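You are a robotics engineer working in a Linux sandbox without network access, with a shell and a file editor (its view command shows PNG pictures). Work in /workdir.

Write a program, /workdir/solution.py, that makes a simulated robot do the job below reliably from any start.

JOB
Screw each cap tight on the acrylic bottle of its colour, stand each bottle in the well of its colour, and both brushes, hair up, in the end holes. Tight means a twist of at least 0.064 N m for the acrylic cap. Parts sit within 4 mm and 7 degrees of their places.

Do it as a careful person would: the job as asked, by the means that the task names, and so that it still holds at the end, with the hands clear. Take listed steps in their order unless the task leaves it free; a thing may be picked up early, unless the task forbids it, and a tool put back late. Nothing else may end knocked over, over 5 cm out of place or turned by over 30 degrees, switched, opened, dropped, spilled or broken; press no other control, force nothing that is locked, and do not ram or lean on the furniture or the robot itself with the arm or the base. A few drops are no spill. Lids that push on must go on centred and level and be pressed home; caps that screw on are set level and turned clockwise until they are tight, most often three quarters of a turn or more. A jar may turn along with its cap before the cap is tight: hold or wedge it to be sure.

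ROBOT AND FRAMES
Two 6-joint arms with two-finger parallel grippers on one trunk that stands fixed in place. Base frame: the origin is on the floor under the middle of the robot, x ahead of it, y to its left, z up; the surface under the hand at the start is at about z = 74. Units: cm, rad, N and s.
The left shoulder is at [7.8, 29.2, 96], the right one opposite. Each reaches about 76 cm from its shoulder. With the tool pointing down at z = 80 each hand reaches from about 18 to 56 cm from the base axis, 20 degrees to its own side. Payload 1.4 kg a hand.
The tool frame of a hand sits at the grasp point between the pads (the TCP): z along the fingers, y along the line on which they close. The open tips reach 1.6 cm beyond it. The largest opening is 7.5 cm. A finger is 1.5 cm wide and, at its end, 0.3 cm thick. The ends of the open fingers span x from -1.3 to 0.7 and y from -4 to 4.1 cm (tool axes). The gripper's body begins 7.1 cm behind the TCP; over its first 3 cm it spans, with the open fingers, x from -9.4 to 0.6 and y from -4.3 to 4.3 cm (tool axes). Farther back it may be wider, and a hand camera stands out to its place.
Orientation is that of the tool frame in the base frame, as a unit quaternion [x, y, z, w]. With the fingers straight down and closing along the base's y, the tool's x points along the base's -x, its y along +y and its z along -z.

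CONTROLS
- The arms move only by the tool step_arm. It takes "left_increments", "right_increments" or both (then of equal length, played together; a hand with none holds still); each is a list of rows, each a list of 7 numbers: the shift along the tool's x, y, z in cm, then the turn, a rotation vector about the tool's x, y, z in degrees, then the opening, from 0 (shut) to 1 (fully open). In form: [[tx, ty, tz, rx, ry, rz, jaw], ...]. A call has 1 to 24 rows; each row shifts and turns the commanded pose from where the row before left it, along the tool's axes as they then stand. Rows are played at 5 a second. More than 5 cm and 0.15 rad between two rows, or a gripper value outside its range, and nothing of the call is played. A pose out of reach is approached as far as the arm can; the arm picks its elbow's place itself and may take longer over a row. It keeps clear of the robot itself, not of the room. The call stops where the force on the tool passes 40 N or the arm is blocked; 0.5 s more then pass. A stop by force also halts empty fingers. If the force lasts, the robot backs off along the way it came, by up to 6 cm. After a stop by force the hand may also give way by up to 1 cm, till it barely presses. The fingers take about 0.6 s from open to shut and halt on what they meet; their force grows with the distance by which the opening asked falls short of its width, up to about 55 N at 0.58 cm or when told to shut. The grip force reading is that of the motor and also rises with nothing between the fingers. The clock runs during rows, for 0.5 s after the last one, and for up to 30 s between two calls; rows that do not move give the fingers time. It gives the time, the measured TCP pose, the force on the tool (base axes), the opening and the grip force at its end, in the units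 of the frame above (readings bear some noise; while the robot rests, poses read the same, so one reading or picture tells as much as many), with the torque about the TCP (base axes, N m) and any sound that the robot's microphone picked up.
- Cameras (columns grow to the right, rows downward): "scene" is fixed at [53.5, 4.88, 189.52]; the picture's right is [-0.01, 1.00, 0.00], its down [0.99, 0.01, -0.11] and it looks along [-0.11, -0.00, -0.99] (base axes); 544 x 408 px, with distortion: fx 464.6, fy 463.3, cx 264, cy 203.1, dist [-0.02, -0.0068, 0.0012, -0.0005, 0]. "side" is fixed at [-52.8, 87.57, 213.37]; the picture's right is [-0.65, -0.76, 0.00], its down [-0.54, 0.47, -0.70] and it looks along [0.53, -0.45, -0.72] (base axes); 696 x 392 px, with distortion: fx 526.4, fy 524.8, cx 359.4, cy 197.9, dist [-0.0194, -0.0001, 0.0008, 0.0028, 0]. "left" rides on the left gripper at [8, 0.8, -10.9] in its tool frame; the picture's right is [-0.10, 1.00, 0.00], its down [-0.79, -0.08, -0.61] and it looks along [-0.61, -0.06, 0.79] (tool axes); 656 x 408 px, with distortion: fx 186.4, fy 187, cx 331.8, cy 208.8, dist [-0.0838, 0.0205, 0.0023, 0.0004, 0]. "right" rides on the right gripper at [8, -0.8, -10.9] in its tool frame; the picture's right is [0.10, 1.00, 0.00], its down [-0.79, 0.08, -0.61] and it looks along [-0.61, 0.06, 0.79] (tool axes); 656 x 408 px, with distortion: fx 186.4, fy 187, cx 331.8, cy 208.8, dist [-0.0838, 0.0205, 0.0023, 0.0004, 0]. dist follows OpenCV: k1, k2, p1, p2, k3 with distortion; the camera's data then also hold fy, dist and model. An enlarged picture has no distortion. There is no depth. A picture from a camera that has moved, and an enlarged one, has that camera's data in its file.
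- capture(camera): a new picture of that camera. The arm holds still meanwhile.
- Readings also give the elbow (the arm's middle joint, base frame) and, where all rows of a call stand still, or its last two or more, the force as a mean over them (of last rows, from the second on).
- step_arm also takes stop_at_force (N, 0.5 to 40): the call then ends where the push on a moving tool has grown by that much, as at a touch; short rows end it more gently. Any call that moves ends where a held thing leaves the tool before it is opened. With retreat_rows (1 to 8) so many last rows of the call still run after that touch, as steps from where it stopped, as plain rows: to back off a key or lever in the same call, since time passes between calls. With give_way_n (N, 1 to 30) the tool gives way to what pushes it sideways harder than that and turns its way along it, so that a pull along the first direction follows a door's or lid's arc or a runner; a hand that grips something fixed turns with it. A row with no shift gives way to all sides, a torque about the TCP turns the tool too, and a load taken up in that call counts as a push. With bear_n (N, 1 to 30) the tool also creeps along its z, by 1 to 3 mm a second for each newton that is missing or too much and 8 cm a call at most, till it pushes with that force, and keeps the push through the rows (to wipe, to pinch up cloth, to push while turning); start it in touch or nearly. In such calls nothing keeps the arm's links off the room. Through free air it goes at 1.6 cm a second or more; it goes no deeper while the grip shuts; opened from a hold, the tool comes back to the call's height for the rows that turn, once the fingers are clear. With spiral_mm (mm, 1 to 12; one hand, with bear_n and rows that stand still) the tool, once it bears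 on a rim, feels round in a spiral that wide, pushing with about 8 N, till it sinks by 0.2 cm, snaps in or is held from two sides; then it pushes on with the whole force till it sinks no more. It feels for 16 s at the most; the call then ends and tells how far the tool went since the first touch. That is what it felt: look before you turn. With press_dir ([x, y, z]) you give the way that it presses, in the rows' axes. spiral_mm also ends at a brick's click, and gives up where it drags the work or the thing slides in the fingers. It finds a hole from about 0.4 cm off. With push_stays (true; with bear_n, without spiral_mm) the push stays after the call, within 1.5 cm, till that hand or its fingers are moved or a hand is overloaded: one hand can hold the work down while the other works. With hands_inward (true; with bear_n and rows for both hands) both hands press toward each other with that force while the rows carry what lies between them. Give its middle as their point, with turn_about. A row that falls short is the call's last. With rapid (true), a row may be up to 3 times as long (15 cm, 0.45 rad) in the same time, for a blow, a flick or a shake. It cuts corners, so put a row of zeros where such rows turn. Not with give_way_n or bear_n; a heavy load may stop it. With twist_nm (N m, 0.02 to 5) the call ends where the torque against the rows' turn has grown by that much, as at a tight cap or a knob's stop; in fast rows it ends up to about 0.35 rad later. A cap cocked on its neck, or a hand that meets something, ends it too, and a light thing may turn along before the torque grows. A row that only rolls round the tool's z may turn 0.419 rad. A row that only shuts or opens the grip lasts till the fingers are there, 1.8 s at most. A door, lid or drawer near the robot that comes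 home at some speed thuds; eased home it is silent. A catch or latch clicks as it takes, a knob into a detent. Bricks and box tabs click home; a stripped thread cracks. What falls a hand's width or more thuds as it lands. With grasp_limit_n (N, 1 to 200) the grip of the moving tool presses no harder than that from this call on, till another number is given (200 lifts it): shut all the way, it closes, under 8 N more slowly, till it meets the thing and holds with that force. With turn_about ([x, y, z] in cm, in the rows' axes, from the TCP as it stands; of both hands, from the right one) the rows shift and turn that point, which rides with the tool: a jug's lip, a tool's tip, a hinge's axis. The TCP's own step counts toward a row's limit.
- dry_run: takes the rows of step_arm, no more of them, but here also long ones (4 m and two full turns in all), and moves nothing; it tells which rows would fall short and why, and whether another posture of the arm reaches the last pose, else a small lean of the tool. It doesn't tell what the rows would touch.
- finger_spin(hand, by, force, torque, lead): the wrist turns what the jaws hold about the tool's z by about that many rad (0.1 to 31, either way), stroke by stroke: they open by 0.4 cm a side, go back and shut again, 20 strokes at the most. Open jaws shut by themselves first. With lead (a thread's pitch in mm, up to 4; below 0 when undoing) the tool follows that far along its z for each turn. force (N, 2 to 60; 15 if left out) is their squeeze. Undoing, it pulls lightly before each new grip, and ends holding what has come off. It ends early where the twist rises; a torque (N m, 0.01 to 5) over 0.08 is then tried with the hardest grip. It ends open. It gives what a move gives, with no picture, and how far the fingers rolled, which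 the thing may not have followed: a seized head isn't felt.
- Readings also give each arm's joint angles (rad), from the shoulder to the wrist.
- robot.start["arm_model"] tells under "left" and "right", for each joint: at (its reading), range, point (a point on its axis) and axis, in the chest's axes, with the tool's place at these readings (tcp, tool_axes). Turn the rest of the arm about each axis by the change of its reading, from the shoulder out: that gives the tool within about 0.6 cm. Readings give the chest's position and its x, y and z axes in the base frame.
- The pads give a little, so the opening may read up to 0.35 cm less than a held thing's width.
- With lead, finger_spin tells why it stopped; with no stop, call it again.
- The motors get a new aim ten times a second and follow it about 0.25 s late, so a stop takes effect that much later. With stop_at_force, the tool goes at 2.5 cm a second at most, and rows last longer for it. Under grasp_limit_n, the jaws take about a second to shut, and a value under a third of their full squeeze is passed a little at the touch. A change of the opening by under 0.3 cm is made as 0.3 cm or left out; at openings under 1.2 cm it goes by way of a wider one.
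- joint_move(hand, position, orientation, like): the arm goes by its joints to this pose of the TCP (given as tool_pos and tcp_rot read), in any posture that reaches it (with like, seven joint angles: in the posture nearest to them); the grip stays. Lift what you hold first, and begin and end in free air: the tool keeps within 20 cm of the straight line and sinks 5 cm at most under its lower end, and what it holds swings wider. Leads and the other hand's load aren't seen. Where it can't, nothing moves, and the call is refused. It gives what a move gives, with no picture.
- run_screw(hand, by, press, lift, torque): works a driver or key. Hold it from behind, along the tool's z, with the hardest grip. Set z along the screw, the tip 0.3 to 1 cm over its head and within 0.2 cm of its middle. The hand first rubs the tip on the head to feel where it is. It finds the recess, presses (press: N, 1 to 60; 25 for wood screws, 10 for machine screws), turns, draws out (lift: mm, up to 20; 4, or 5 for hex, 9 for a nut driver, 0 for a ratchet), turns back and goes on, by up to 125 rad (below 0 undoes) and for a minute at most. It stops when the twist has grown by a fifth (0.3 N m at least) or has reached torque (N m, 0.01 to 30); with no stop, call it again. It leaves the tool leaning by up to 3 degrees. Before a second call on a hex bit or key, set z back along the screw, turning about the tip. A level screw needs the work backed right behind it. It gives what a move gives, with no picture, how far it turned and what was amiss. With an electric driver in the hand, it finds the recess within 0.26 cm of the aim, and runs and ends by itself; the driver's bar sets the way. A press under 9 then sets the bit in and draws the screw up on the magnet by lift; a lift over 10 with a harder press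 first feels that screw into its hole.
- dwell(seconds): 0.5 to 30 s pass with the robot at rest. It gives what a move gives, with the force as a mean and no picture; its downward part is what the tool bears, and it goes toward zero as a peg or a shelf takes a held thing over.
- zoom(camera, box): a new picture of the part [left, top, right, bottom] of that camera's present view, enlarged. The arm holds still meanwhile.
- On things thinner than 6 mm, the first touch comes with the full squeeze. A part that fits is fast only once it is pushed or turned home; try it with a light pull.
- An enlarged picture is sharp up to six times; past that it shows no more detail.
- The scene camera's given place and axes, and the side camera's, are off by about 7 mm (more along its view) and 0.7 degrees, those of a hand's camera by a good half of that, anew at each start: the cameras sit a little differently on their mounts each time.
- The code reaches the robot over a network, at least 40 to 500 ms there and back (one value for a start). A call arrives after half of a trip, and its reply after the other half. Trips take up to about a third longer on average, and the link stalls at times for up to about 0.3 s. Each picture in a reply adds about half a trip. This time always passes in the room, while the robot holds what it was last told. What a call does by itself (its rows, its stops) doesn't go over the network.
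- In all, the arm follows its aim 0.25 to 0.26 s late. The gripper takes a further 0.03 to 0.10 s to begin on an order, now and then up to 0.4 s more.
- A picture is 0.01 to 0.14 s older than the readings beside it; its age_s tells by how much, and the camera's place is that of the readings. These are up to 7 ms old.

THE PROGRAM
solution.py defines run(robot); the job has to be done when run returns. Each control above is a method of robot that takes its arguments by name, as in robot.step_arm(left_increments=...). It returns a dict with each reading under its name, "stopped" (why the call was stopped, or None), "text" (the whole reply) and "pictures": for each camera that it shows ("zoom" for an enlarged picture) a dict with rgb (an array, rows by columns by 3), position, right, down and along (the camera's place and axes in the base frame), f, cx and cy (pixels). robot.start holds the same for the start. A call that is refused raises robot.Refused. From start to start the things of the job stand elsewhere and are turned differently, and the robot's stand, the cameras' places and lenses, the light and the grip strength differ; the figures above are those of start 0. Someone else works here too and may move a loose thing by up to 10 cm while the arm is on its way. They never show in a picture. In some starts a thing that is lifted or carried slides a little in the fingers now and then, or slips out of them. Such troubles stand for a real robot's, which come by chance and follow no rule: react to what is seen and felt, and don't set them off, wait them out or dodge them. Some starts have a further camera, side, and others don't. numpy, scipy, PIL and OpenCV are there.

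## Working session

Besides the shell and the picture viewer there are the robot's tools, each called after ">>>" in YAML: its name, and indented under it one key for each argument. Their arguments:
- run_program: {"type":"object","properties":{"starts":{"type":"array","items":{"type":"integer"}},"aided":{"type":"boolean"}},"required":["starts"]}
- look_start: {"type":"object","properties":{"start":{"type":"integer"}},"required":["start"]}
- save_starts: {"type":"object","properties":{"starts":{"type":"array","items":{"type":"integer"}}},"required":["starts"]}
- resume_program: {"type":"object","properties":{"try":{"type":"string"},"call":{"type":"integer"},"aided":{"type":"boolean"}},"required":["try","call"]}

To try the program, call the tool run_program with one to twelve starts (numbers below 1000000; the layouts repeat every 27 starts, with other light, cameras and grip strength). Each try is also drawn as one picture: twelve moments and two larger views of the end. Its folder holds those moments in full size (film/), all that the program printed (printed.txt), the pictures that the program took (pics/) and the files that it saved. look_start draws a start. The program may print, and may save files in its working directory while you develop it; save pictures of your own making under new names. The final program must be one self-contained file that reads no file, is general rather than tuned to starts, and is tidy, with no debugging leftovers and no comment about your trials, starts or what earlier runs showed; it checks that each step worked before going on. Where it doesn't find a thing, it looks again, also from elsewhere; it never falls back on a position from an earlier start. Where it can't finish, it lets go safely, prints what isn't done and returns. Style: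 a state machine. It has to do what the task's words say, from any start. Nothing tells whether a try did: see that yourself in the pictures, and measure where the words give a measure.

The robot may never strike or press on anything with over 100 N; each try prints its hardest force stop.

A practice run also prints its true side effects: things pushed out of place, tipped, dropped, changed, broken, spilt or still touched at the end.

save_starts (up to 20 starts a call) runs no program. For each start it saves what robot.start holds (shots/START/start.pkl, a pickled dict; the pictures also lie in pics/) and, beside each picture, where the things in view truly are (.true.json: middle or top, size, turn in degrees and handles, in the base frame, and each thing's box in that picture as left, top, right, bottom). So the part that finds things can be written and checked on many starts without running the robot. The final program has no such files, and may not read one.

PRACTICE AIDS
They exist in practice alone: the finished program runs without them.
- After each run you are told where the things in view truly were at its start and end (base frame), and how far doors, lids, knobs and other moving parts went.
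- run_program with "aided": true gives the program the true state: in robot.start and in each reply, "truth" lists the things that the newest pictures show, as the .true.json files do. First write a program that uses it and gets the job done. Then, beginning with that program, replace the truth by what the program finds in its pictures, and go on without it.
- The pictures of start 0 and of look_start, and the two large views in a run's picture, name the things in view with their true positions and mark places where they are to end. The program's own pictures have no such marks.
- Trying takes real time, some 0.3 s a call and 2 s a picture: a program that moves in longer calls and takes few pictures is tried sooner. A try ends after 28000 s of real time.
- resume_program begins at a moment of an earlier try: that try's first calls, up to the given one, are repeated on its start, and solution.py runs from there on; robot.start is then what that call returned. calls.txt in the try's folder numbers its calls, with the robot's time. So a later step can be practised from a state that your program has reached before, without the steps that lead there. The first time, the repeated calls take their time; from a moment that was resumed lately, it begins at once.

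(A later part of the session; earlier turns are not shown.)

>>> run_program:
  starts: [417,418,419,420,421,422,423,424,425,426,427,428]

```text
start 417: the program ran to its end; ended at 1817 s after 1107 calls; force stops 0; side effects: none; picture: runs/038_start417/film.png
truly, at the start (base frame, cm): acrylic bottle middle [67.4, -13.9, 79.0], turned 112.0 degrees; acrylic bottle middle [52.7, 24.2, 79.0], turned -155.0 degrees; acrylic bottle middle [43.4, -11.4, 79.0], turned -133.0 degrees; acrylic bottle middle [49.0, 42.3, 79.0], turned 23.0 degrees; acrylic bottle middle [67.8, 6.3, 79.0], turned -1.0 degrees; shader brush middle [41.0, 3.3, 76.3], turned -1.0 degrees; shader brush middle [45.8, 3.3, 76.3], turned -1.0 degrees; acrylic cap middle [37.7, 24.1, 75.6], turned 147.0 degrees; acrylic cap middle [56.0, -32.0, 75.6], turned -155.0 degrees; acrylic cap middle [44.7, 20.8, 75.6], turned -168.0 degrees; acrylic cap middle [43.8, -36.5, 75.6], turned 11.0 degrees; acrylic cap middle [50.6, -32.9, 75.6], turned 18.0 degrees; painting board middle [53.0, 3.0, 75.1], turned -90.0 degrees; paint stand middle [57.6, 3.0, 77.9], turned -90.0 degrees
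truly, at the end (base frame, cm): acrylic bottle middle [57.8, 13.8, 79.6], turned 138.0 degrees; acrylic bottle middle [57.9, 8.4, 79.6], turned -144.0 degrees; acrylic bottle middle [57.8, 3.0, 79.6], turned -166.0 degrees; acrylic bottle middle [57.9, -2.4, 79.6], turned -12.0 degrees; acrylic bottle middle [57.9, -7.9, 79.6], turned -57.0 degrees; shader brush middle [57.8, -12.5, 84.9], turned -31.0 degrees; shader brush middle [58.0, 18.3, 84.9], turned 1.0 degrees; acrylic cap middle [57.8, 13.8, 84.0], turned 158.0 degrees; acrylic cap middle [57.9, 8.4, 84.0], turned -12.0 degrees; acrylic cap middle [57.8, 3.0, 84.0], turned 82.0 degrees; acrylic cap middle [57.9, -2.4, 84.0], turned 81.0 degrees; acrylic cap middle [57.9, -7.9, 84.0], turned 7.0 degrees
All caps are tight, and all bottles and brushes stand in their places.

start 418: the program ran to its end; ended at 2293 s after 1246 calls; force stops 0; side effects: none; picture: runs/038_start418/film.png
truly, at the start (base frame, cm): acrylic bottle middle [50.1, -35.7, 79.0], turned 160.0 degrees; acrylic bottle middle [32.6, 14.7, 79.0], turned 75.0 degrees; acrylic bottle middle [36.6, -28.4, 79.0], turned -54.0 degrees; acrylic bottle middle [43.8, 37.4, 79.0], turned -106.0 degrees; acrylic bottle middle [38.1, 23.2, 79.0], turned 17.0 degrees; shader brush middle [36.0, -1.7, 76.3], turned -1.0 degrees; shader brush middle [40.8, -1.7, 76.3], turned -1.0 degrees; acrylic cap middle [37.0, 35.7, 75.6], turned 8.0 degrees; acrylic cap middle [63.2, -20.3, 75.6], turned 51.0 degrees; acrylic cap middle [38.5, 18.1, 75.6], turned -7.0 degrees; acrylic cap middle [39.6, -19.2, 75.6], turned 50.0 degrees; acrylic cap middle [31.0, -10.6, 75.5], turned -49.0 degrees; painting board middle [48.0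, -2.0, 75.1], turned -90.0 degrees; paint stand middle [52.6, -2.0, 77.9], turned -90.0 degrees
truly, at the end (base frame, cm): acrylic bottle middle [52.9, 8.7, 79.6], turned 140.0 degrees; acrylic bottle middle [52.9, 3.3, 79.6], turned -34.0 degrees; acrylic bottle middle [52.8, -2.1, 79.6], turned -45.0 degrees; acrylic bottle middle [53.0, -7.5, 79.6], turned -90.0 degrees; acrylic bottle middle [53.0, -12.9, 79.6], turned 46.0 degrees; shader brush middle [53.0, -17.2, 84.9], turned -15.0 degrees; shader brush middle [52.9, 13.3, 84.9], turned -16.0 degrees; acrylic cap middle [52.9, 8.7, 84.0], turned -101.0 degrees; acrylic cap middle [52.9, 3.3, 84.0], turned -44.0 degrees; acrylic cap middle [52.8, -2.1, 84.0], turned -58.0 degrees; acrylic cap middle [53.0, -7.5, 84.0], turned -174.0 degrees; acrylic cap middle [53.0, -12.9, 84.0], turned 9.0 degrees
All caps are tight, and all bottles and brushes stand in their places.

start 419: the program ran to its end; ended at 2268 s after 1224 calls; force stops 0; side effects: none; picture: runs/038_start419/film.png
truly, at the start (base frame, cm): acrylic bottle middle [41.0, -52.8, 75.8], turned 176.0 degrees; acrylic bottle middle [58.9, 21.7, 79.0], turned -1.0 degrees; acrylic bottle middle [39.5, -25.4, 79.0], turned -58.0 degrees; acrylic bottle middle [63.8, 14.5, 79.0], turned 69.0 degrees; acrylic bottle middle [62.0, -12.3, 79.0], turned 69.0 degrees; shader brush middle [36.0, -6.7, 76.3], turned -1.0 degrees; shader brush middle [40.8, -6.7, 76.3], turned -1.0 degrees; acrylic cap middle [49.5, 13.5, 75.6], turned 162.0 degrees; acrylic cap middle [31.7, -30.7, 75.6], turned -70.0 degrees; acrylic cap middle [33.2, 27.7, 75.6], turned 51.0 degrees; acrylic cap middle [45.4, -19.2, 75.6], turned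 -16.0 degrees; acrylic cap middle [55.2, -35.7, 75.6], turned -42.0 degrees; painting board middle [48.0, -7.0, 75.1], turned -90.0 degrees; paint stand middle [52.6, -7.0, 77.9], turned -90.0 degrees
truly, at the end (base frame, cm): acrylic bottle middle [52.9, 3.9, 79.6], turned -36.0 degrees; acrylic bottle middle [52.9, -1.5, 79.6], turned -87.0 degrees; acrylic bottle middle [52.9, -6.9, 79.6], turned -30.0 degrees; acrylic bottle middle [52.9, -12.3, 79.6], turned 56.0 degrees; acrylic bottle middle [52.8, -17.6, 79.6], turned -46.0 degrees; shader brush middle [52.8, 8.5, 84.9], turned -13.0 degrees; shader brush middle [53.0, -22.2, 84.9], turned 30.0 degrees; acrylic cap middle [52.9, 3.9, 84.0], turned 21.0 degrees; acrylic cap middle [52.9, -1.5, 84.0], turned 173.0 degrees; acrylic cap middle [52.9, -6.9, 84.0], turned 31.0 degrees; acrylic cap middle [52.9, -12.3, 84.0], turned 2.0 degrees; acrylic cap middle [52.8, -17.6, 84.0], turned 68.0 degrees
PLACE: the right arm can't reach that far
All caps are tight, and all bottles and brushes stand in their places.

start 420: the program ran to its end; ended at 2161 s after 1324 calls; force stops 0; side effects: none; picture: runs/038_start420/film.png
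truly, at the start (base frame, cm): acrylic bottle middle [42.6, -27.6, 79.0], turned 23.0 degrees; acrylic bottle middle [41.7, 31.4, 79.0], turned -60.0 degrees; acrylic bottle middle [47.6, -38.9, 79.0], turned 23.0 degrees; acrylic bottle middle [55.1, 10.1, 79.0], turned -30.0 degrees; acrylic bottle middle [48.6, 26.9, 79.0], turned -77.0 degrees; shader brush middle [31.0, -6.7, 76.3], turned -1.0 degrees; shader brush middle [35.8, -6.7, 76.3], turned -1.0 degrees; acrylic cap middle [32.4, 32.9, 75.6], turned -133.0 degrees; acrylic cap middle [25.8, -22.8, 75.5], turned -150.0 degrees; acrylic cap middle [54.9, 15.5, 75.6], turned -8.0 degrees; acrylic cap middle [27.4, -37.9, 75.6], turned -164.0 degrees; acrylic cap middle [31.5, -46.0, 75.6], turned -127.0 degrees; painting board middle [43.0, -7.0, 75.1], turned -90.0 degrees; paint stand middle [47.6, -7.0, 77.9], turned -90.0 degrees
truly, at the end (base frame, cm): acrylic bottle middle [47.9, 3.8, 79.6], turned -8.0 degrees; acrylic bottle middle [47.8, -1.7, 79.6], turned 23.0 degrees; acrylic bottle middle [47.9, -7.0, 79.6], turned 61.0 degrees; acrylic bottle middle [47.8, -12.5, 79.6], turned -123.0 degrees; acrylic bottle middle [48.0, -17.9, 79.6], turned -49.0 degrees; shader brush middle [47.9, -22.4, 84.9], turned -12.0 degrees; shader brush middle [47.9, 8.3, 84.9], turned -59.0 degrees; acrylic cap middle [47.9, 3.8, 84.0], turned -165.0 degrees; acrylic cap middle [47.8, -1.7, 84.0], turned -144.0 degrees; acrylic cap middle [47.9, -7.0, 84.0], turned -170.0 degrees; acrylic cap middle [47.8, -12.5, 84.0], turned 118.0 degrees; acrylic cap middle [48.0, -17.9, 84.0], turned -23.0 degrees
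PICK: the cap of well 3 is not to be seen where it should be
PLACE: the left arm was stopped: stopped in row 6 (left hand): the held thing left the tool; the commanded pose is now the measured one
PLACE: the left arm was stopped: stopped in row 5 (left hand): the held thing left the tool; the commanded pose is now the measured one
All caps are tight, and all bottles and brushes stand in their places.

start 421: the program ran to its end; ended at 2377 s after 1534 calls; force stops 0; side effects: none; picture: runs/038_start421/film.png
truly, at the start (base frame, cm): acrylic bottle middle [51.1, -53.3, 75.8], turned 1.0 degrees; acrylic bottle middle [62.5, 3.1, 79.0], turned 1.0 degrees; acrylic bottle middle [59.0, -34.2, 79.0], turned -130.0 degrees; acrylic bottle middle [40.9, 17.6, 79.0], turned 171.0 degrees; acrylic bottle middle [62.9, -10.5, 79.0], turned -45.0 degrees; shader brush middle [36.0, -6.7, 76.3], turned -1.0 degrees; shader brush middle [40.8, -6.7, 76.3], turned -1.0 degrees; acrylic cap middle [54.5, 28.9, 75.6], turned -126.0 degrees; acrylic cap middle [37.7, -34.2, 75.6], turned 180.0 degrees; acrylic cap middle [30.7, 13.4, 75.4], turned 144.0 degrees; acrylic cap middle [30.8, -26.1, 75.4], turned -104.0 degrees; acrylic cap middle [45.0, -26.2, 75.6], turned -74.0 degrees; painting board middle [48.0, -7.0, 75.1], turned -90.0 degrees; paint stand middle [52.6, -7.0, 77.9], turned -90.0 degrees
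truly, at the end (base frame, cm): acrylic bottle middle [52.8, 3.9, 79.6], turned 75.0 degrees; acrylic bottle middle [52.8, -1.7, 79.6], turned -152.0 degrees; acrylic bottle middle [52.9, -6.9, 79.6], turned 34.0 degrees; acrylic bottle middle [52.7, -12.3, 79.6], turned -165.0 degrees; acrylic bottle middle [52.8, -17.8, 79.6], turned -149.0 degrees; shader brush middle [52.8, 8.1, 84.9], turned -42.0 degrees; shader brush middle [52.8, -22.3, 84.9], turned 89.0 degrees; acrylic cap middle [52.8, 3.9, 84.0], turned 174.0 degrees; acrylic cap middle [52.8, -1.7, 84.0], turned 161.0 degrees; acrylic cap middle [52.9, -6.9, 84.0], turned 125.0 degrees; acrylic cap middle [52.7, -12.3, 84.0], turned -35.0 degrees; acrylic cap middle [52.8, -17.8, 84.0], turned -177.0 degrees
TIGHTEN: the cap on the bottle of well 5 has not come tight
PLACE: the right arm can't reach that far
All caps are tight, and all bottles and brushes stand in their places.

start 422: the program ran to its end; ended at 2299 s after 1179 calls; force stops 0; side effects: none; picture: runs/038_start422/film.png
truly, at the start (base frame, cm): acrylic bottle middle [48.5, -22.5, 79.0], turned 158.0 degrees; acrylic bottle middle [47.5, 34.7, 79.0], turned -9.0 degrees; acrylic bottle middle [39.0, -20.4, 79.0], turned -48.0 degrees; acrylic bottle middle [56.0, 5.8, 79.0], turned -44.0 degrees; acrylic bottle middle [43.6, 22.9, 79.0], turned -121.0 degrees; shader brush middle [31.0, -1.7, 76.3], turned -1.0 degrees; shader brush middle [35.8, -1.7, 76.3], turned -1.0 degrees; acrylic cap middle [42.3, 39.1, 75.4], turned -114.0 degrees; acrylic cap middle [39.7, -36.2, 75.6], turned -63.0 degrees; acrylic cap middle [28.4, 28.5, 75.6], turned 25.0 degrees; acrylic cap middle [29.1, -41.9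, 75.6], turned 129.0 degrees; acrylic cap middle [54.4, -15.8, 75.6], turned 34.0 degrees; painting board middle [43.0, -2.0, 75.1], turned -90.0 degrees; paint stand middle [47.6, -2.0, 77.9], turned -90.0 degrees
truly, at the end (base frame, cm): acrylic bottle middle [47.9, 8.8, 79.6], turned 68.0 degrees; acrylic bottle middle [47.9, 3.4, 79.6], turned 27.0 degrees; acrylic bottle middle [47.8, -2.2, 79.6], turned 44.0 degrees; acrylic bottle middle [47.9, -7.4, 79.6], turned -35.0 degrees; acrylic bottle middle [48.0, -12.8, 79.6], turned 144.0 degrees; shader brush middle [48.0, 13.2, 84.9], turned -15.0 degrees; shader brush middle [48.0, -17.4, 84.9], turned -43.0 degrees; acrylic cap middle [47.9, 8.8, 84.0], turned -10.0 degrees; acrylic cap middle [47.9, 3.4, 84.0], turned 1.0 degrees; acrylic cap middle [47.8, -2.2, 84.0], turned -109.0 degrees; acrylic cap middle [47.9, -7.4, 84.0], turned -12.0 degrees; acrylic cap middle [48.0, -12.8, 84.0], turned 43.0 degrees
PICK: the cap of well 3 is not to be seen where it should be
PLACE: the right arm was stopped: stopped in row 4 (right hand): the held thing left the tool; the commanded pose is now the measured one
All caps are tight, and all bottles and brushes stand in their places.

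start 423: the program ran to its end; ended at 2186 s after 1273 calls; force stops 0; side effects: none; picture: runs/038_start423/film.png
truly, at the start (base frame, cm): acrylic bottle middle [37.3, -53.3, 75.7], turned -177.0 degrees; acrylic bottle middle [33.0, 26.1, 79.0], turned 17.0 degrees; acrylic bottle middle [53.2, -33.1, 79.0], turned -99.0 degrees; acrylic bottle middle [34.5, 15.5, 79.0], turned 53.0 degrees; acrylic bottle middle [63.9, -6.1, 79.0], turned -123.0 degrees; shader brush middle [36.0, -6.7, 76.3], turned -1.0 degrees; shader brush middle [40.8, -6.7, 76.3], turned -1.0 degrees; acrylic cap middle [45.4, 6.0, 75.6], turned 80.0 degrees; acrylic cap middle [42.3, -20.2, 75.6], turned -91.0 degrees; acrylic cap middle [46.4, 22.8, 75.6], turned 23.0 degrees; acrylic cap middle [59.2, -35.4, 75.6], turned 34.0 degrees; acrylic cap middle [31.7, -39.2, 75.6], turned -132.0 degrees; painting board middle [48.0, -7.0, 75.1], turned -90.0 degrees; paint stand middle [52.6, -7.0, 77.9], turned -90.0 degrees
truly, at the end (base frame, cm): acrylic bottle middle [52.9, 3.7, 79.6], turned -64.0 degrees; acrylic bottle middle [52.9, -1.6, 79.6], turned -73.0 degrees; acrylic bottle middle [52.8, -7.2, 79.6], turned -76.0 degrees; acrylic bottle middle [52.9, -12.5, 79.6], turned 17.0 degrees; acrylic bottle middle [52.9, -17.9, 79.6], turned -105.0 degrees; shader brush middle [53.1, 8.2, 84.9], turned 45.0 degrees; shader brush middle [52.9, -22.4, 84.9], turned 35.0 degrees; acrylic cap middle [52.9, 3.7, 84.0], turned -147.0 degrees; acrylic cap middle [52.9, -1.6, 84.0], turned -132.0 degrees; acrylic cap middle [52.8, -7.2, 84.0], turned -28.0 degrees; acrylic cap middle [52.9, -12.5, 84.0], turned 74.0 degrees; acrylic cap middle [52.9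, -17.9, 84.0], turned -85.0 degrees
All caps are tight, and all bottles and brushes stand in their places.

start 424: the program ran to its end; ended at 2592 s after 1293 calls; force stops 0; side effects: none; picture: runs/038_start424/film.png
truly, at the start (base frame, cm): acrylic bottle middle [59.3, -19.8, 79.0], turned -1.0 degrees; acrylic bottle middle [45.5, 40.3, 79.0], turned -153.0 degrees; acrylic bottle middle [63.0, -13.9, 79.0], turned -112.0 degrees; acrylic bottle middle [61.0, 32.5, 79.0], turned -155.0 degrees; acrylic bottle middle [35.5, 25.5, 79.0], turned -161.0 degrees; shader brush middle [36.0, 3.3, 76.3], turned -1.0 degrees; shader brush middle [40.8, 3.3, 76.3], turned -1.0 degrees; acrylic cap middle [39.9, 32.1, 75.6], turned -92.0 degrees; acrylic cap middle [34.7, -19.3, 75.6], turned -164.0 degrees; acrylic cap middle [33.6, 42.9, 75.6], turned 127.0 degrees; acrylic cap middle [39.1, -35.2, 75.6], turned 76.0 degrees; acrylic cap middle [46.2, -16.0, 75.6], turned -83.0 degrees; painting board middle [48.0, 3.0, 75.1], turned -90.0 degrees; paint stand middle [52.6, 3.0, 77.9], turned -90.0 degrees
truly, at the end (base frame, cm): acrylic bottle middle [53.0, 13.8, 79.6], turned 135.0 degrees; acrylic bottle middle [52.9, 8.3, 79.6], turned -143.0 degrees; acrylic bottle middle [52.9, 3.0, 79.6], turned -62.0 degrees; acrylic bottle middle [52.9, -2.4, 79.6], turned 100.0 degrees; acrylic bottle middle [53.0, -7.9, 79.6], turned -112.0 degrees; shader brush middle [52.9, -12.4, 84.9], turned 0.0 degrees; shader brush middle [53.0, 18.2, 84.9], turned -14.0 degrees; acrylic cap middle [53.0, 13.8, 84.0], turned -92.0 degrees; acrylic cap middle [52.9, 8.3, 84.0], turned -33.0 degrees; acrylic cap middle [52.9, 3.0, 84.0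], turned 102.0 degrees; acrylic cap middle [52.9, -2.4, 84.0], turned 62.0 degrees; acrylic cap middle [53.0, -7.9, 84.0], turned 69.0 degrees
PLACE: the right arm was stopped: stopped in row 7 (right hand): the held thing left the tool; the commanded pose is now the measured one
PLACE: the left arm was stopped: stopped in row 5 (left hand): the held thing left the tool; the commanded pose is now the measured one
All caps are tight, and all bottles and brushes stand in their places.

start 425: the program ran to its end; ended at 1991 s after 1189 calls; force stops 0; side effects: none; picture: runs/038_start425/film.png
truly, at the start (base frame, cm): acrylic bottle middle [62.8, -6.1, 79.0], turned 78.0 degrees; acrylic bottle middle [34.1, 29.8, 79.0], turned -53.0 degrees; acrylic bottle middle [40.9, -16.7, 79.0], turned 39.0 degrees; acrylic bottle middle [40.0, 17.3, 79.0], turned 31.0 degrees; acrylic bottle middle [43.3, 37.3, 79.0], turned 103.0 degrees; shader brush middle [36.0, -1.7, 76.3], turned -1.0 degrees; shader brush middle [40.8, -1.7, 76.3], turned -1.0 degrees; acrylic cap middle [53.3, 37.0, 75.6], turned 27.0 degrees; acrylic cap middle [44.2, -22.9, 75.6], turned 101.0 degrees; acrylic cap middle [37.8, 37.2, 75.6], turned 28.0 degrees; acrylic cap middle [62.5, -14.2, 75.6], turned 164.0 degrees; acrylic cap middle [34.6, -37.7, 75.6], turned 6.0 degrees; painting board middle [48.0, -2.0, 75.1], turned -90.0 degrees; paint stand middle [52.6, -2.0, 77.9], turned -90.0 degrees
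truly, at the end (base frame, cm): acrylic bottle middle [52.8, 8.9, 79.6], turned -139.0 degrees; acrylic bottle middle [52.9, 3.3, 79.6], turned 19.0 degrees; acrylic bottle middle [52.9, -1.9, 79.6], turned 31.0 degrees; acrylic bottle middle [52.9, -7.4, 79.6], turned -5.0 degrees; acrylic bottle middle [52.9, -12.7, 79.6], turned -174.0 degrees; shader brush middle [52.8, 13.1, 84.9], turned -14.0 degrees; shader brush middle [52.8, -17.1, 84.9], turned -7.0 degrees; acrylic cap middle [52.8, 8.9, 84.0], turned -9.0 degrees; acrylic cap middle [52.9, 3.3, 84.0], turned 114.0 degrees; acrylic cap middle [52.9, -1.9, 84.0], turned 22.0 degrees; acrylic cap middle [52.9, -7.4, 84.0], turned -118.0 degrees; acrylic cap middle [52.9, -12.8, 84.0], turned -106.0 degrees
All caps are tight, and all bottles and brushes stand in their places.

start 426: the program ran to its end; ended at 2105 s after 1095 calls; force stops 0; side effects: none; picture: runs/038_start426/film.png
truly, at the start (base frame, cm): acrylic bottle middle [26.1, -40.9, 79.0], turned -25.0 degrees; acrylic bottle middle [50.1, 0.2, 79.0], turned 5.0 degrees; acrylic bottle middle [35.4, -24.5, 79.0], turned -174.0 degrees; acrylic bottle middle [50.0, 30.0, 79.0], turned 16.0 degrees; acrylic bottle middle [32.5, 45.4, 75.8], turned 177.0 degrees; shader brush middle [26.0, -1.7, 76.3], turned -1.0 degrees; shader brush middle [30.8, -1.7, 76.3], turned -1.0 degrees; acrylic cap middle [53.2, 11.2, 75.6], turned -68.0 degrees; acrylic cap middle [34.9, -41.0, 75.6], turned -2.0 degrees; acrylic cap middle [51.1, 17.3, 75.6], turned 156.0 degrees; acrylic cap middle [21.8, -11.8, 75.6], turned 26.0 degrees; acrylic cap middle [20.2, -35.7, 75.3], turned -169.0 degrees; paint stand middle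 [42.6, -2.0, 77.9], turned -90.0 degrees; painting board middle [38.0, -2.0, 75.1], turned -90.0 degrees
truly, at the end (base frame, cm): acrylic bottle middle [42.8, 8.6, 79.6], turned 78.0 degrees; acrylic bottle middle [42.9, 3.4, 79.6], turned 103.0 degrees; acrylic bottle middle [42.8, -2.1, 79.6], turned -165.0 degrees; acrylic bottle middle [42.8, -7.4, 79.6], turned -57.0 degrees; acrylic bottle middle [42.9, -12.9, 79.6], turned 110.0 degrees; shader brush middle [42.8, -17.4, 84.9], turned 0.0 degrees; shader brush middle [42.9, 13.3, 84.9], turned -45.0 degrees; acrylic cap middle [42.8, 8.6, 84.0], turned 175.0 degrees; acrylic cap middle [42.9, 3.4, 84.0], turned 138.0 degrees; acrylic cap middle [42.8, -2.1, 84.0], turned 44.0 degrees; acrylic cap middle [42.8, -7.4, 84.0], turned 42.0 degrees; acrylic cap middle [42.9, -12.9, 84.0], turned -106.0 degrees
PICK: the cap of well 5 is not to be seen where it should be
All caps are tight, and all bottles and brushes stand in their places.

start 427: the program ran to its end; ended at 1965 s after 1174 calls; force stops 0; side effects: none; picture: runs/038_start427/film.png
truly, at the start (base frame, cm): acrylic bottle middle [51.5, -26.2, 79.0], turned 13.0 degrees; acrylic bottle middle [36.5, 35.0, 79.0], turned 104.0 degrees; acrylic bottle middle [34.5, -17.3, 79.0], turned 127.0 degrees; acrylic bottle middle [27.2, 44.3, 75.7], turned -174.0 degrees; acrylic bottle middle [54.9, 12.3, 79.0], turned 7.0 degrees; shader brush middle [31.0, -1.7, 76.3], turned -1.0 degrees; shader brush middle [35.8, -1.7, 76.3], turned -1.0 degrees; acrylic cap middle [30.3, 19.2, 75.6], turned -46.0 degrees; acrylic cap middle [31.3, -41.4, 75.6], turned -173.0 degrees; acrylic cap middle [51.1, 28.5, 75.6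], turned -173.0 degrees; acrylic cap middle [46.5, -40.6, 75.6], turned 78.0 degrees; acrylic cap middle [46.2, -35.2, 75.6], turned -90.0 degrees; painting board middle [43.0, -2.0, 75.1], turned -90.0 degrees; paint stand middle [47.6, -2.0, 77.9], turned -90.0 degrees
truly, at the end (base frame, cm): acrylic bottle middle [47.9, 8.7, 79.6], turned -26.0 degrees; acrylic bottle middle [48.0, 3.3, 79.6], turned 108.0 degrees; acrylic bottle middle [47.9, -2.0, 79.6], turned -159.0 degrees; acrylic bottle middle [47.9, -7.4, 79.6], turned 16.0 degrees; acrylic bottle middle [47.9, -12.8, 79.6], turned -38.0 degrees; shader brush middle [47.9, 13.1, 84.9], turned 16.0 degrees; shader brush middle [47.8, -17.3, 84.9], turned -29.0 degrees; acrylic cap middle [47.9, 8.7, 84.0], turned -176.0 degrees; acrylic cap middle [48.0, 3.3, 84.0], turned 117.0 degrees; acrylic cap middle [47.9, -2.0, 84.0], turned 66.0 degrees; acrylic cap middle [47.9, -7.4, 84.0], turned 102.0 degrees; acrylic cap middle [47.9, -12.8, 84.0], turned 91.0 degrees
All caps are tight, and all bottles and brushes stand in their places.

start 428: the program ran to its end; ended at 1996 s after 1067 calls; force stops 0; side effects: none; picture: runs/038_start428/film.png
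truly, at the start (base frame, cm): acrylic bottle middle [31.1, -46.9, 79.0], turned -164.0 degrees; acrylic bottle middle [36.8, 12.4, 79.0], turned -126.0 degrees; acrylic bottle middle [46.5, -47.6, 79.0], turned 71.0 degrees; acrylic bottle middle [49.5, -1.0, 79.0], turned 37.0 degrees; acrylic bottle middle [26.6, 14.0, 79.0], turned -10.0 degrees; shader brush middle [26.0, -11.7, 76.3], turned -1.0 degrees; shader brush middle [30.8, -11.7, 76.3], turned -1.0 degrees; acrylic cap middle [20.2, 8.0, 75.4], turned 82.0 degrees; acrylic cap middle [24.7, -34.5, 75.6], turned 176.0 degrees; acrylic cap middle [22.0, 19.3, 75.6], turned -79.0 degrees; acrylic cap middle [25.4, -27.7, 75.6], turned 50.0 degrees; acrylic cap middle [49.9, -25.0, 75.6], turned -161.0 degrees; paint stand middle [42.6, -12.0, 77.9], turned -90.0 degrees; painting board middle [38.0, -12.0, 75.1], turned -90.0 degrees; paint stand leaflet middle [67.9, -21.2, 87.3], turned -85.0 degrees
truly, at the end (base frame, cm): acrylic bottle middle [42.9, -1.2, 79.6], turned -89.0 degrees; acrylic bottle middle [43.0, -6.7, 79.6], turned 156.0 degrees; acrylic bottle middle [43.0, -12.0, 79.6], turned 99.0 degrees; acrylic bottle middle [43.0, -17.5, 79.6], turned -22.0 degrees; acrylic bottle middle [42.9, -22.7, 79.6], turned 35.0 degrees; shader brush middle [43.1, 3.3, 84.9], turned 45.0 degrees; shader brush middle [42.9, -27.4, 84.9], turned 90.0 degrees; acrylic cap middle [42.9, -1.2, 84.0], turned -55.0 degrees; acrylic cap middle [43.0, -6.7, 84.0], turned -156.0 degrees; acrylic cap middle [43.0, -12.0, 84.0], turned 143.0 degrees; acrylic cap middle [43.0, -17.5, 84.0], turned -39.0 degrees; acrylic cap middle [42.9, -22.7, 84.0], turned 124.0 degrees
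PLACE: the bottle of well 5 is no longer where it was
PICK: the cap of well 5 is not to be seen where it should be
All caps are tight, and all bottles and brushes stand in their places.
```

```bash
cd /workdir && md5sum solution.py && wc -l solution.py && ls runs | tail -20 && for s in 419 421 428; do echo == $s; cat runs/038_start$s/printed.txt; done
```

```text
39ebbe8868dbb2aa201905a5ef0538a7  solution.py
2301 solution.py
037_start437
037_start439
037_start441
037_start442
037_start447
037_start449
037_start453
037_start456
038_start417
038_start418
038_start419
038_start420
038_start421
038_start422
038_start423
038_start424
038_start425
038_start426
038_start427
038_start428
== 419
PLACE: the right arm can't reach that far
All caps are tight, and all bottles and brushes stand in their places.
== 421
TIGHTEN: the cap on the bottle of well 5 has not come tight
PLACE: the right arm can't reach that far
All caps are tight, and all bottles and brushes stand in their places.
== 428
PLACE: the bottle of well 5 is no longer where it was
PICK: the cap of well 5 is not to be seen where it should be
All caps are tight, and all bottles and brushes stand in their places.
```

```bash
cd /workdir && ls runs/038_start421 && ls runs/038_start421/film && cat parts/95_job*
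```

```text
calls.txt
film
film.png
pics
printed.txt
solution.py
00_0s.png
01_57s.png
02_116s.png
03_227s.png
04_359s.png
05_548s.png
06_800s.png
07_991s.png
08_1227s.png
09_1595s.png
10_1963s.png
11_2377s.png
# ----------------------------------------------------------- state machine

MOST_STEPS, MOST_SEARCHES, MOST_SETBACKS = 300, 3, 12
USUAL_MOVES = 6                         # each further move of a thing counts as a failure


class State(Enum):
    START, SURVEY, CHOOSE, PICK, PLACE, TIGHTEN, RECOVER, VERIFY, FINISH, DONE = range(10)


class Job:
    """Each state is a method of the same name that gives the next state."""

    def __init__(self, robot):
        self.worker = Worker(robot)
        self.scene, self.state = self.worker.scene, State.START
        self.early_views = []               # pictures from before the first survey
        self.subject = None                 # the thing that is being worked on
        self.transfer, self.origin, self.turning = None, None, None
        self.searches = 0                   # surveys since anything was last moved
        self.setbacks = 0                   # troubles since a step last went well
        self.unloadings = 0                 # tries to get rid of what was last picked up

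    def run(self):
        steps = 0
        while self.state is not State.DONE:
            steps += 1
            if steps > MOST_STEPS or self.setbacks > MOST_SETBACKS:
                self.state = State.FINISH
            try:
                self.state = getattr(self, self.state.name.lower())()
            except Exception as trouble:        # whatever went wrong, the hands have to be freed
                print(f"{self.state.name}: {trouble}")
                self.setbacks += 1
                if self.subject:
                    self.subject.failures += 1
                self.state, self.subject = State.DONE if self.state is State.FINISH else State.RECOVER, None
        for line in self.undone() or ["All caps are tight, and all bottles and brushes stand in their places."]:
            print(line)

    def start(self):
        worker = self.worker
        for arm in worker.arms:
            arm.anchor()
        worker.park_both()
        self.scene.stand = self.scene.board = None
        worker.find_stand()
        self.early_views = [view for arm in worker.arms[::-1] for view in worker.calibrate(arm)]
        self.scene.hues = self.scene.stand.hues(self.early_views)
        return State.SURVEY

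    def survey(self):
        self.searches += 1
        views, self.early_views = self.early_views, []
        self.worker.survey(views)
        self.scene.lay_rests()
        return State.SURVEY if self.scene.missing() and self.searches < MOST_SEARCHES else State.CHOOSE

    def choose(self):
        """Caps come first, then the wells, then the brushes; what can't be done now is passed over."""
        scene, usable, self.subject = self.scene, self.scene.usable(), None
        bottles = [bottle for bottle in scene.bottles if bottle in usable]
        loose = [bottle for bottle in bottles if bottle.capping and bottle.shape is not BOTTLE]
        for bottle in loose:
            self.turning = next(iter(turners(scene, bottle, [bottle])), None)
            if self.turning:
                self.subject = bottle
                return State.TIGHTEN
        pairs = [(bottle, scene.caps[bottle.paint]) for bottle in bottles
                 if bottle in loose or scene.caps[bottle.paint] in usable]
        homeless = [thing for thing in usable if not thing.capping and not scene.is_home(thing)]
        for plan, cases in ((toward_capping, pairs),
                            (toward_home, [[thing] for thing in homeless if thing.shape is CAPPED]),
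                            (toward_home, [[thing] for thing in homeless if thing.shape is BRUSH])):
            transfers = chain((plan(scene, *case) for case in cases), (make_room(scene, plan, case) for case in cases))
            self.transfer = next(filter(None, transfers), None)
            if self.transfer:
                self.subject, self.origin = self.transfer.thing, replace(self.transfer.thing)
                return State.PICK
        return State.VERIFY

    def pick(self):
        self.searches = self.unloadings = 0
        self.worker.pick(self.transfer)
        return State.PLACE

    def place(self):
        transfer, thing = self.transfer, self.transfer.thing
        self.worker.place(transfer.arm, thing, [(transfer.goal, 0.0)], transfer.onto)
        thing.moves += 1
        thing.failures += thing.moves > USUAL_MOVES
        self.setbacks = 0
        return State.CHOOSE

    def tighten(self):
        self.searches = 0
        self.worker.tighten(self.subject, *self.turning)
        self.setbacks = 0
        return State.CHOOSE

    def recover(self):
        self.unloadings += 1
        self.free_hands(self.unloadings < 4)
        return State.START if self.scene.hues is None else State.SURVEY

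    def free_hands(self, with_care):
        """Set down what a hand still holds, and take the open fingers away from whatever they are at."""
        worker, origin = self.worker, self.origin
        for arm in [arm for arm in worker.arms if not arm.parked]:
            arm.anchor()
            worker.back_out(arm)
            if arm.load is not None and arm.gap > 0.5 and with_care:
                places = [*chain(*stopovers(self.scene, origin, origin.middle)), (origin.righted(), 1.0)]
                worker.place(arm, self.transfer.thing, places)
            elif arm.load is not None and arm.gap > 0.5:
                worker.put_down_here(arm)
            elif arm.opening == 0:
                worker.let_go(arm)

    def verify(self):
        views, stand = [], self.scene.stand
        for y in (-10, 10, 0):
            views += filter(None, [self.worker.look_at(cube(stand.at([0, y, 7]), 10), (27, 34), views)])
        review(self.scene, views, self.worker.rng)
        return State.SURVEY if self.undone() and self.searches < MOST_SEARCHES else State.FINISH

    def finish(self):
        self.free_hands(False)
        self.worker.park_both()
        return State.DONE

    def undone(self):
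        scene = self.scene
        lines = [f"Not done: the cap on {bottle} is not tight." for bottle in scene.bottles
                 if bottle.shape is not CAPPED or bottle.capping]
        return lines + [f"Not done: {thing} is not in its place." for thing in scene.bottles + scene.brushes
                        if not scene.is_home(thing)]


def run(robot):
    Job(robot).run()
```

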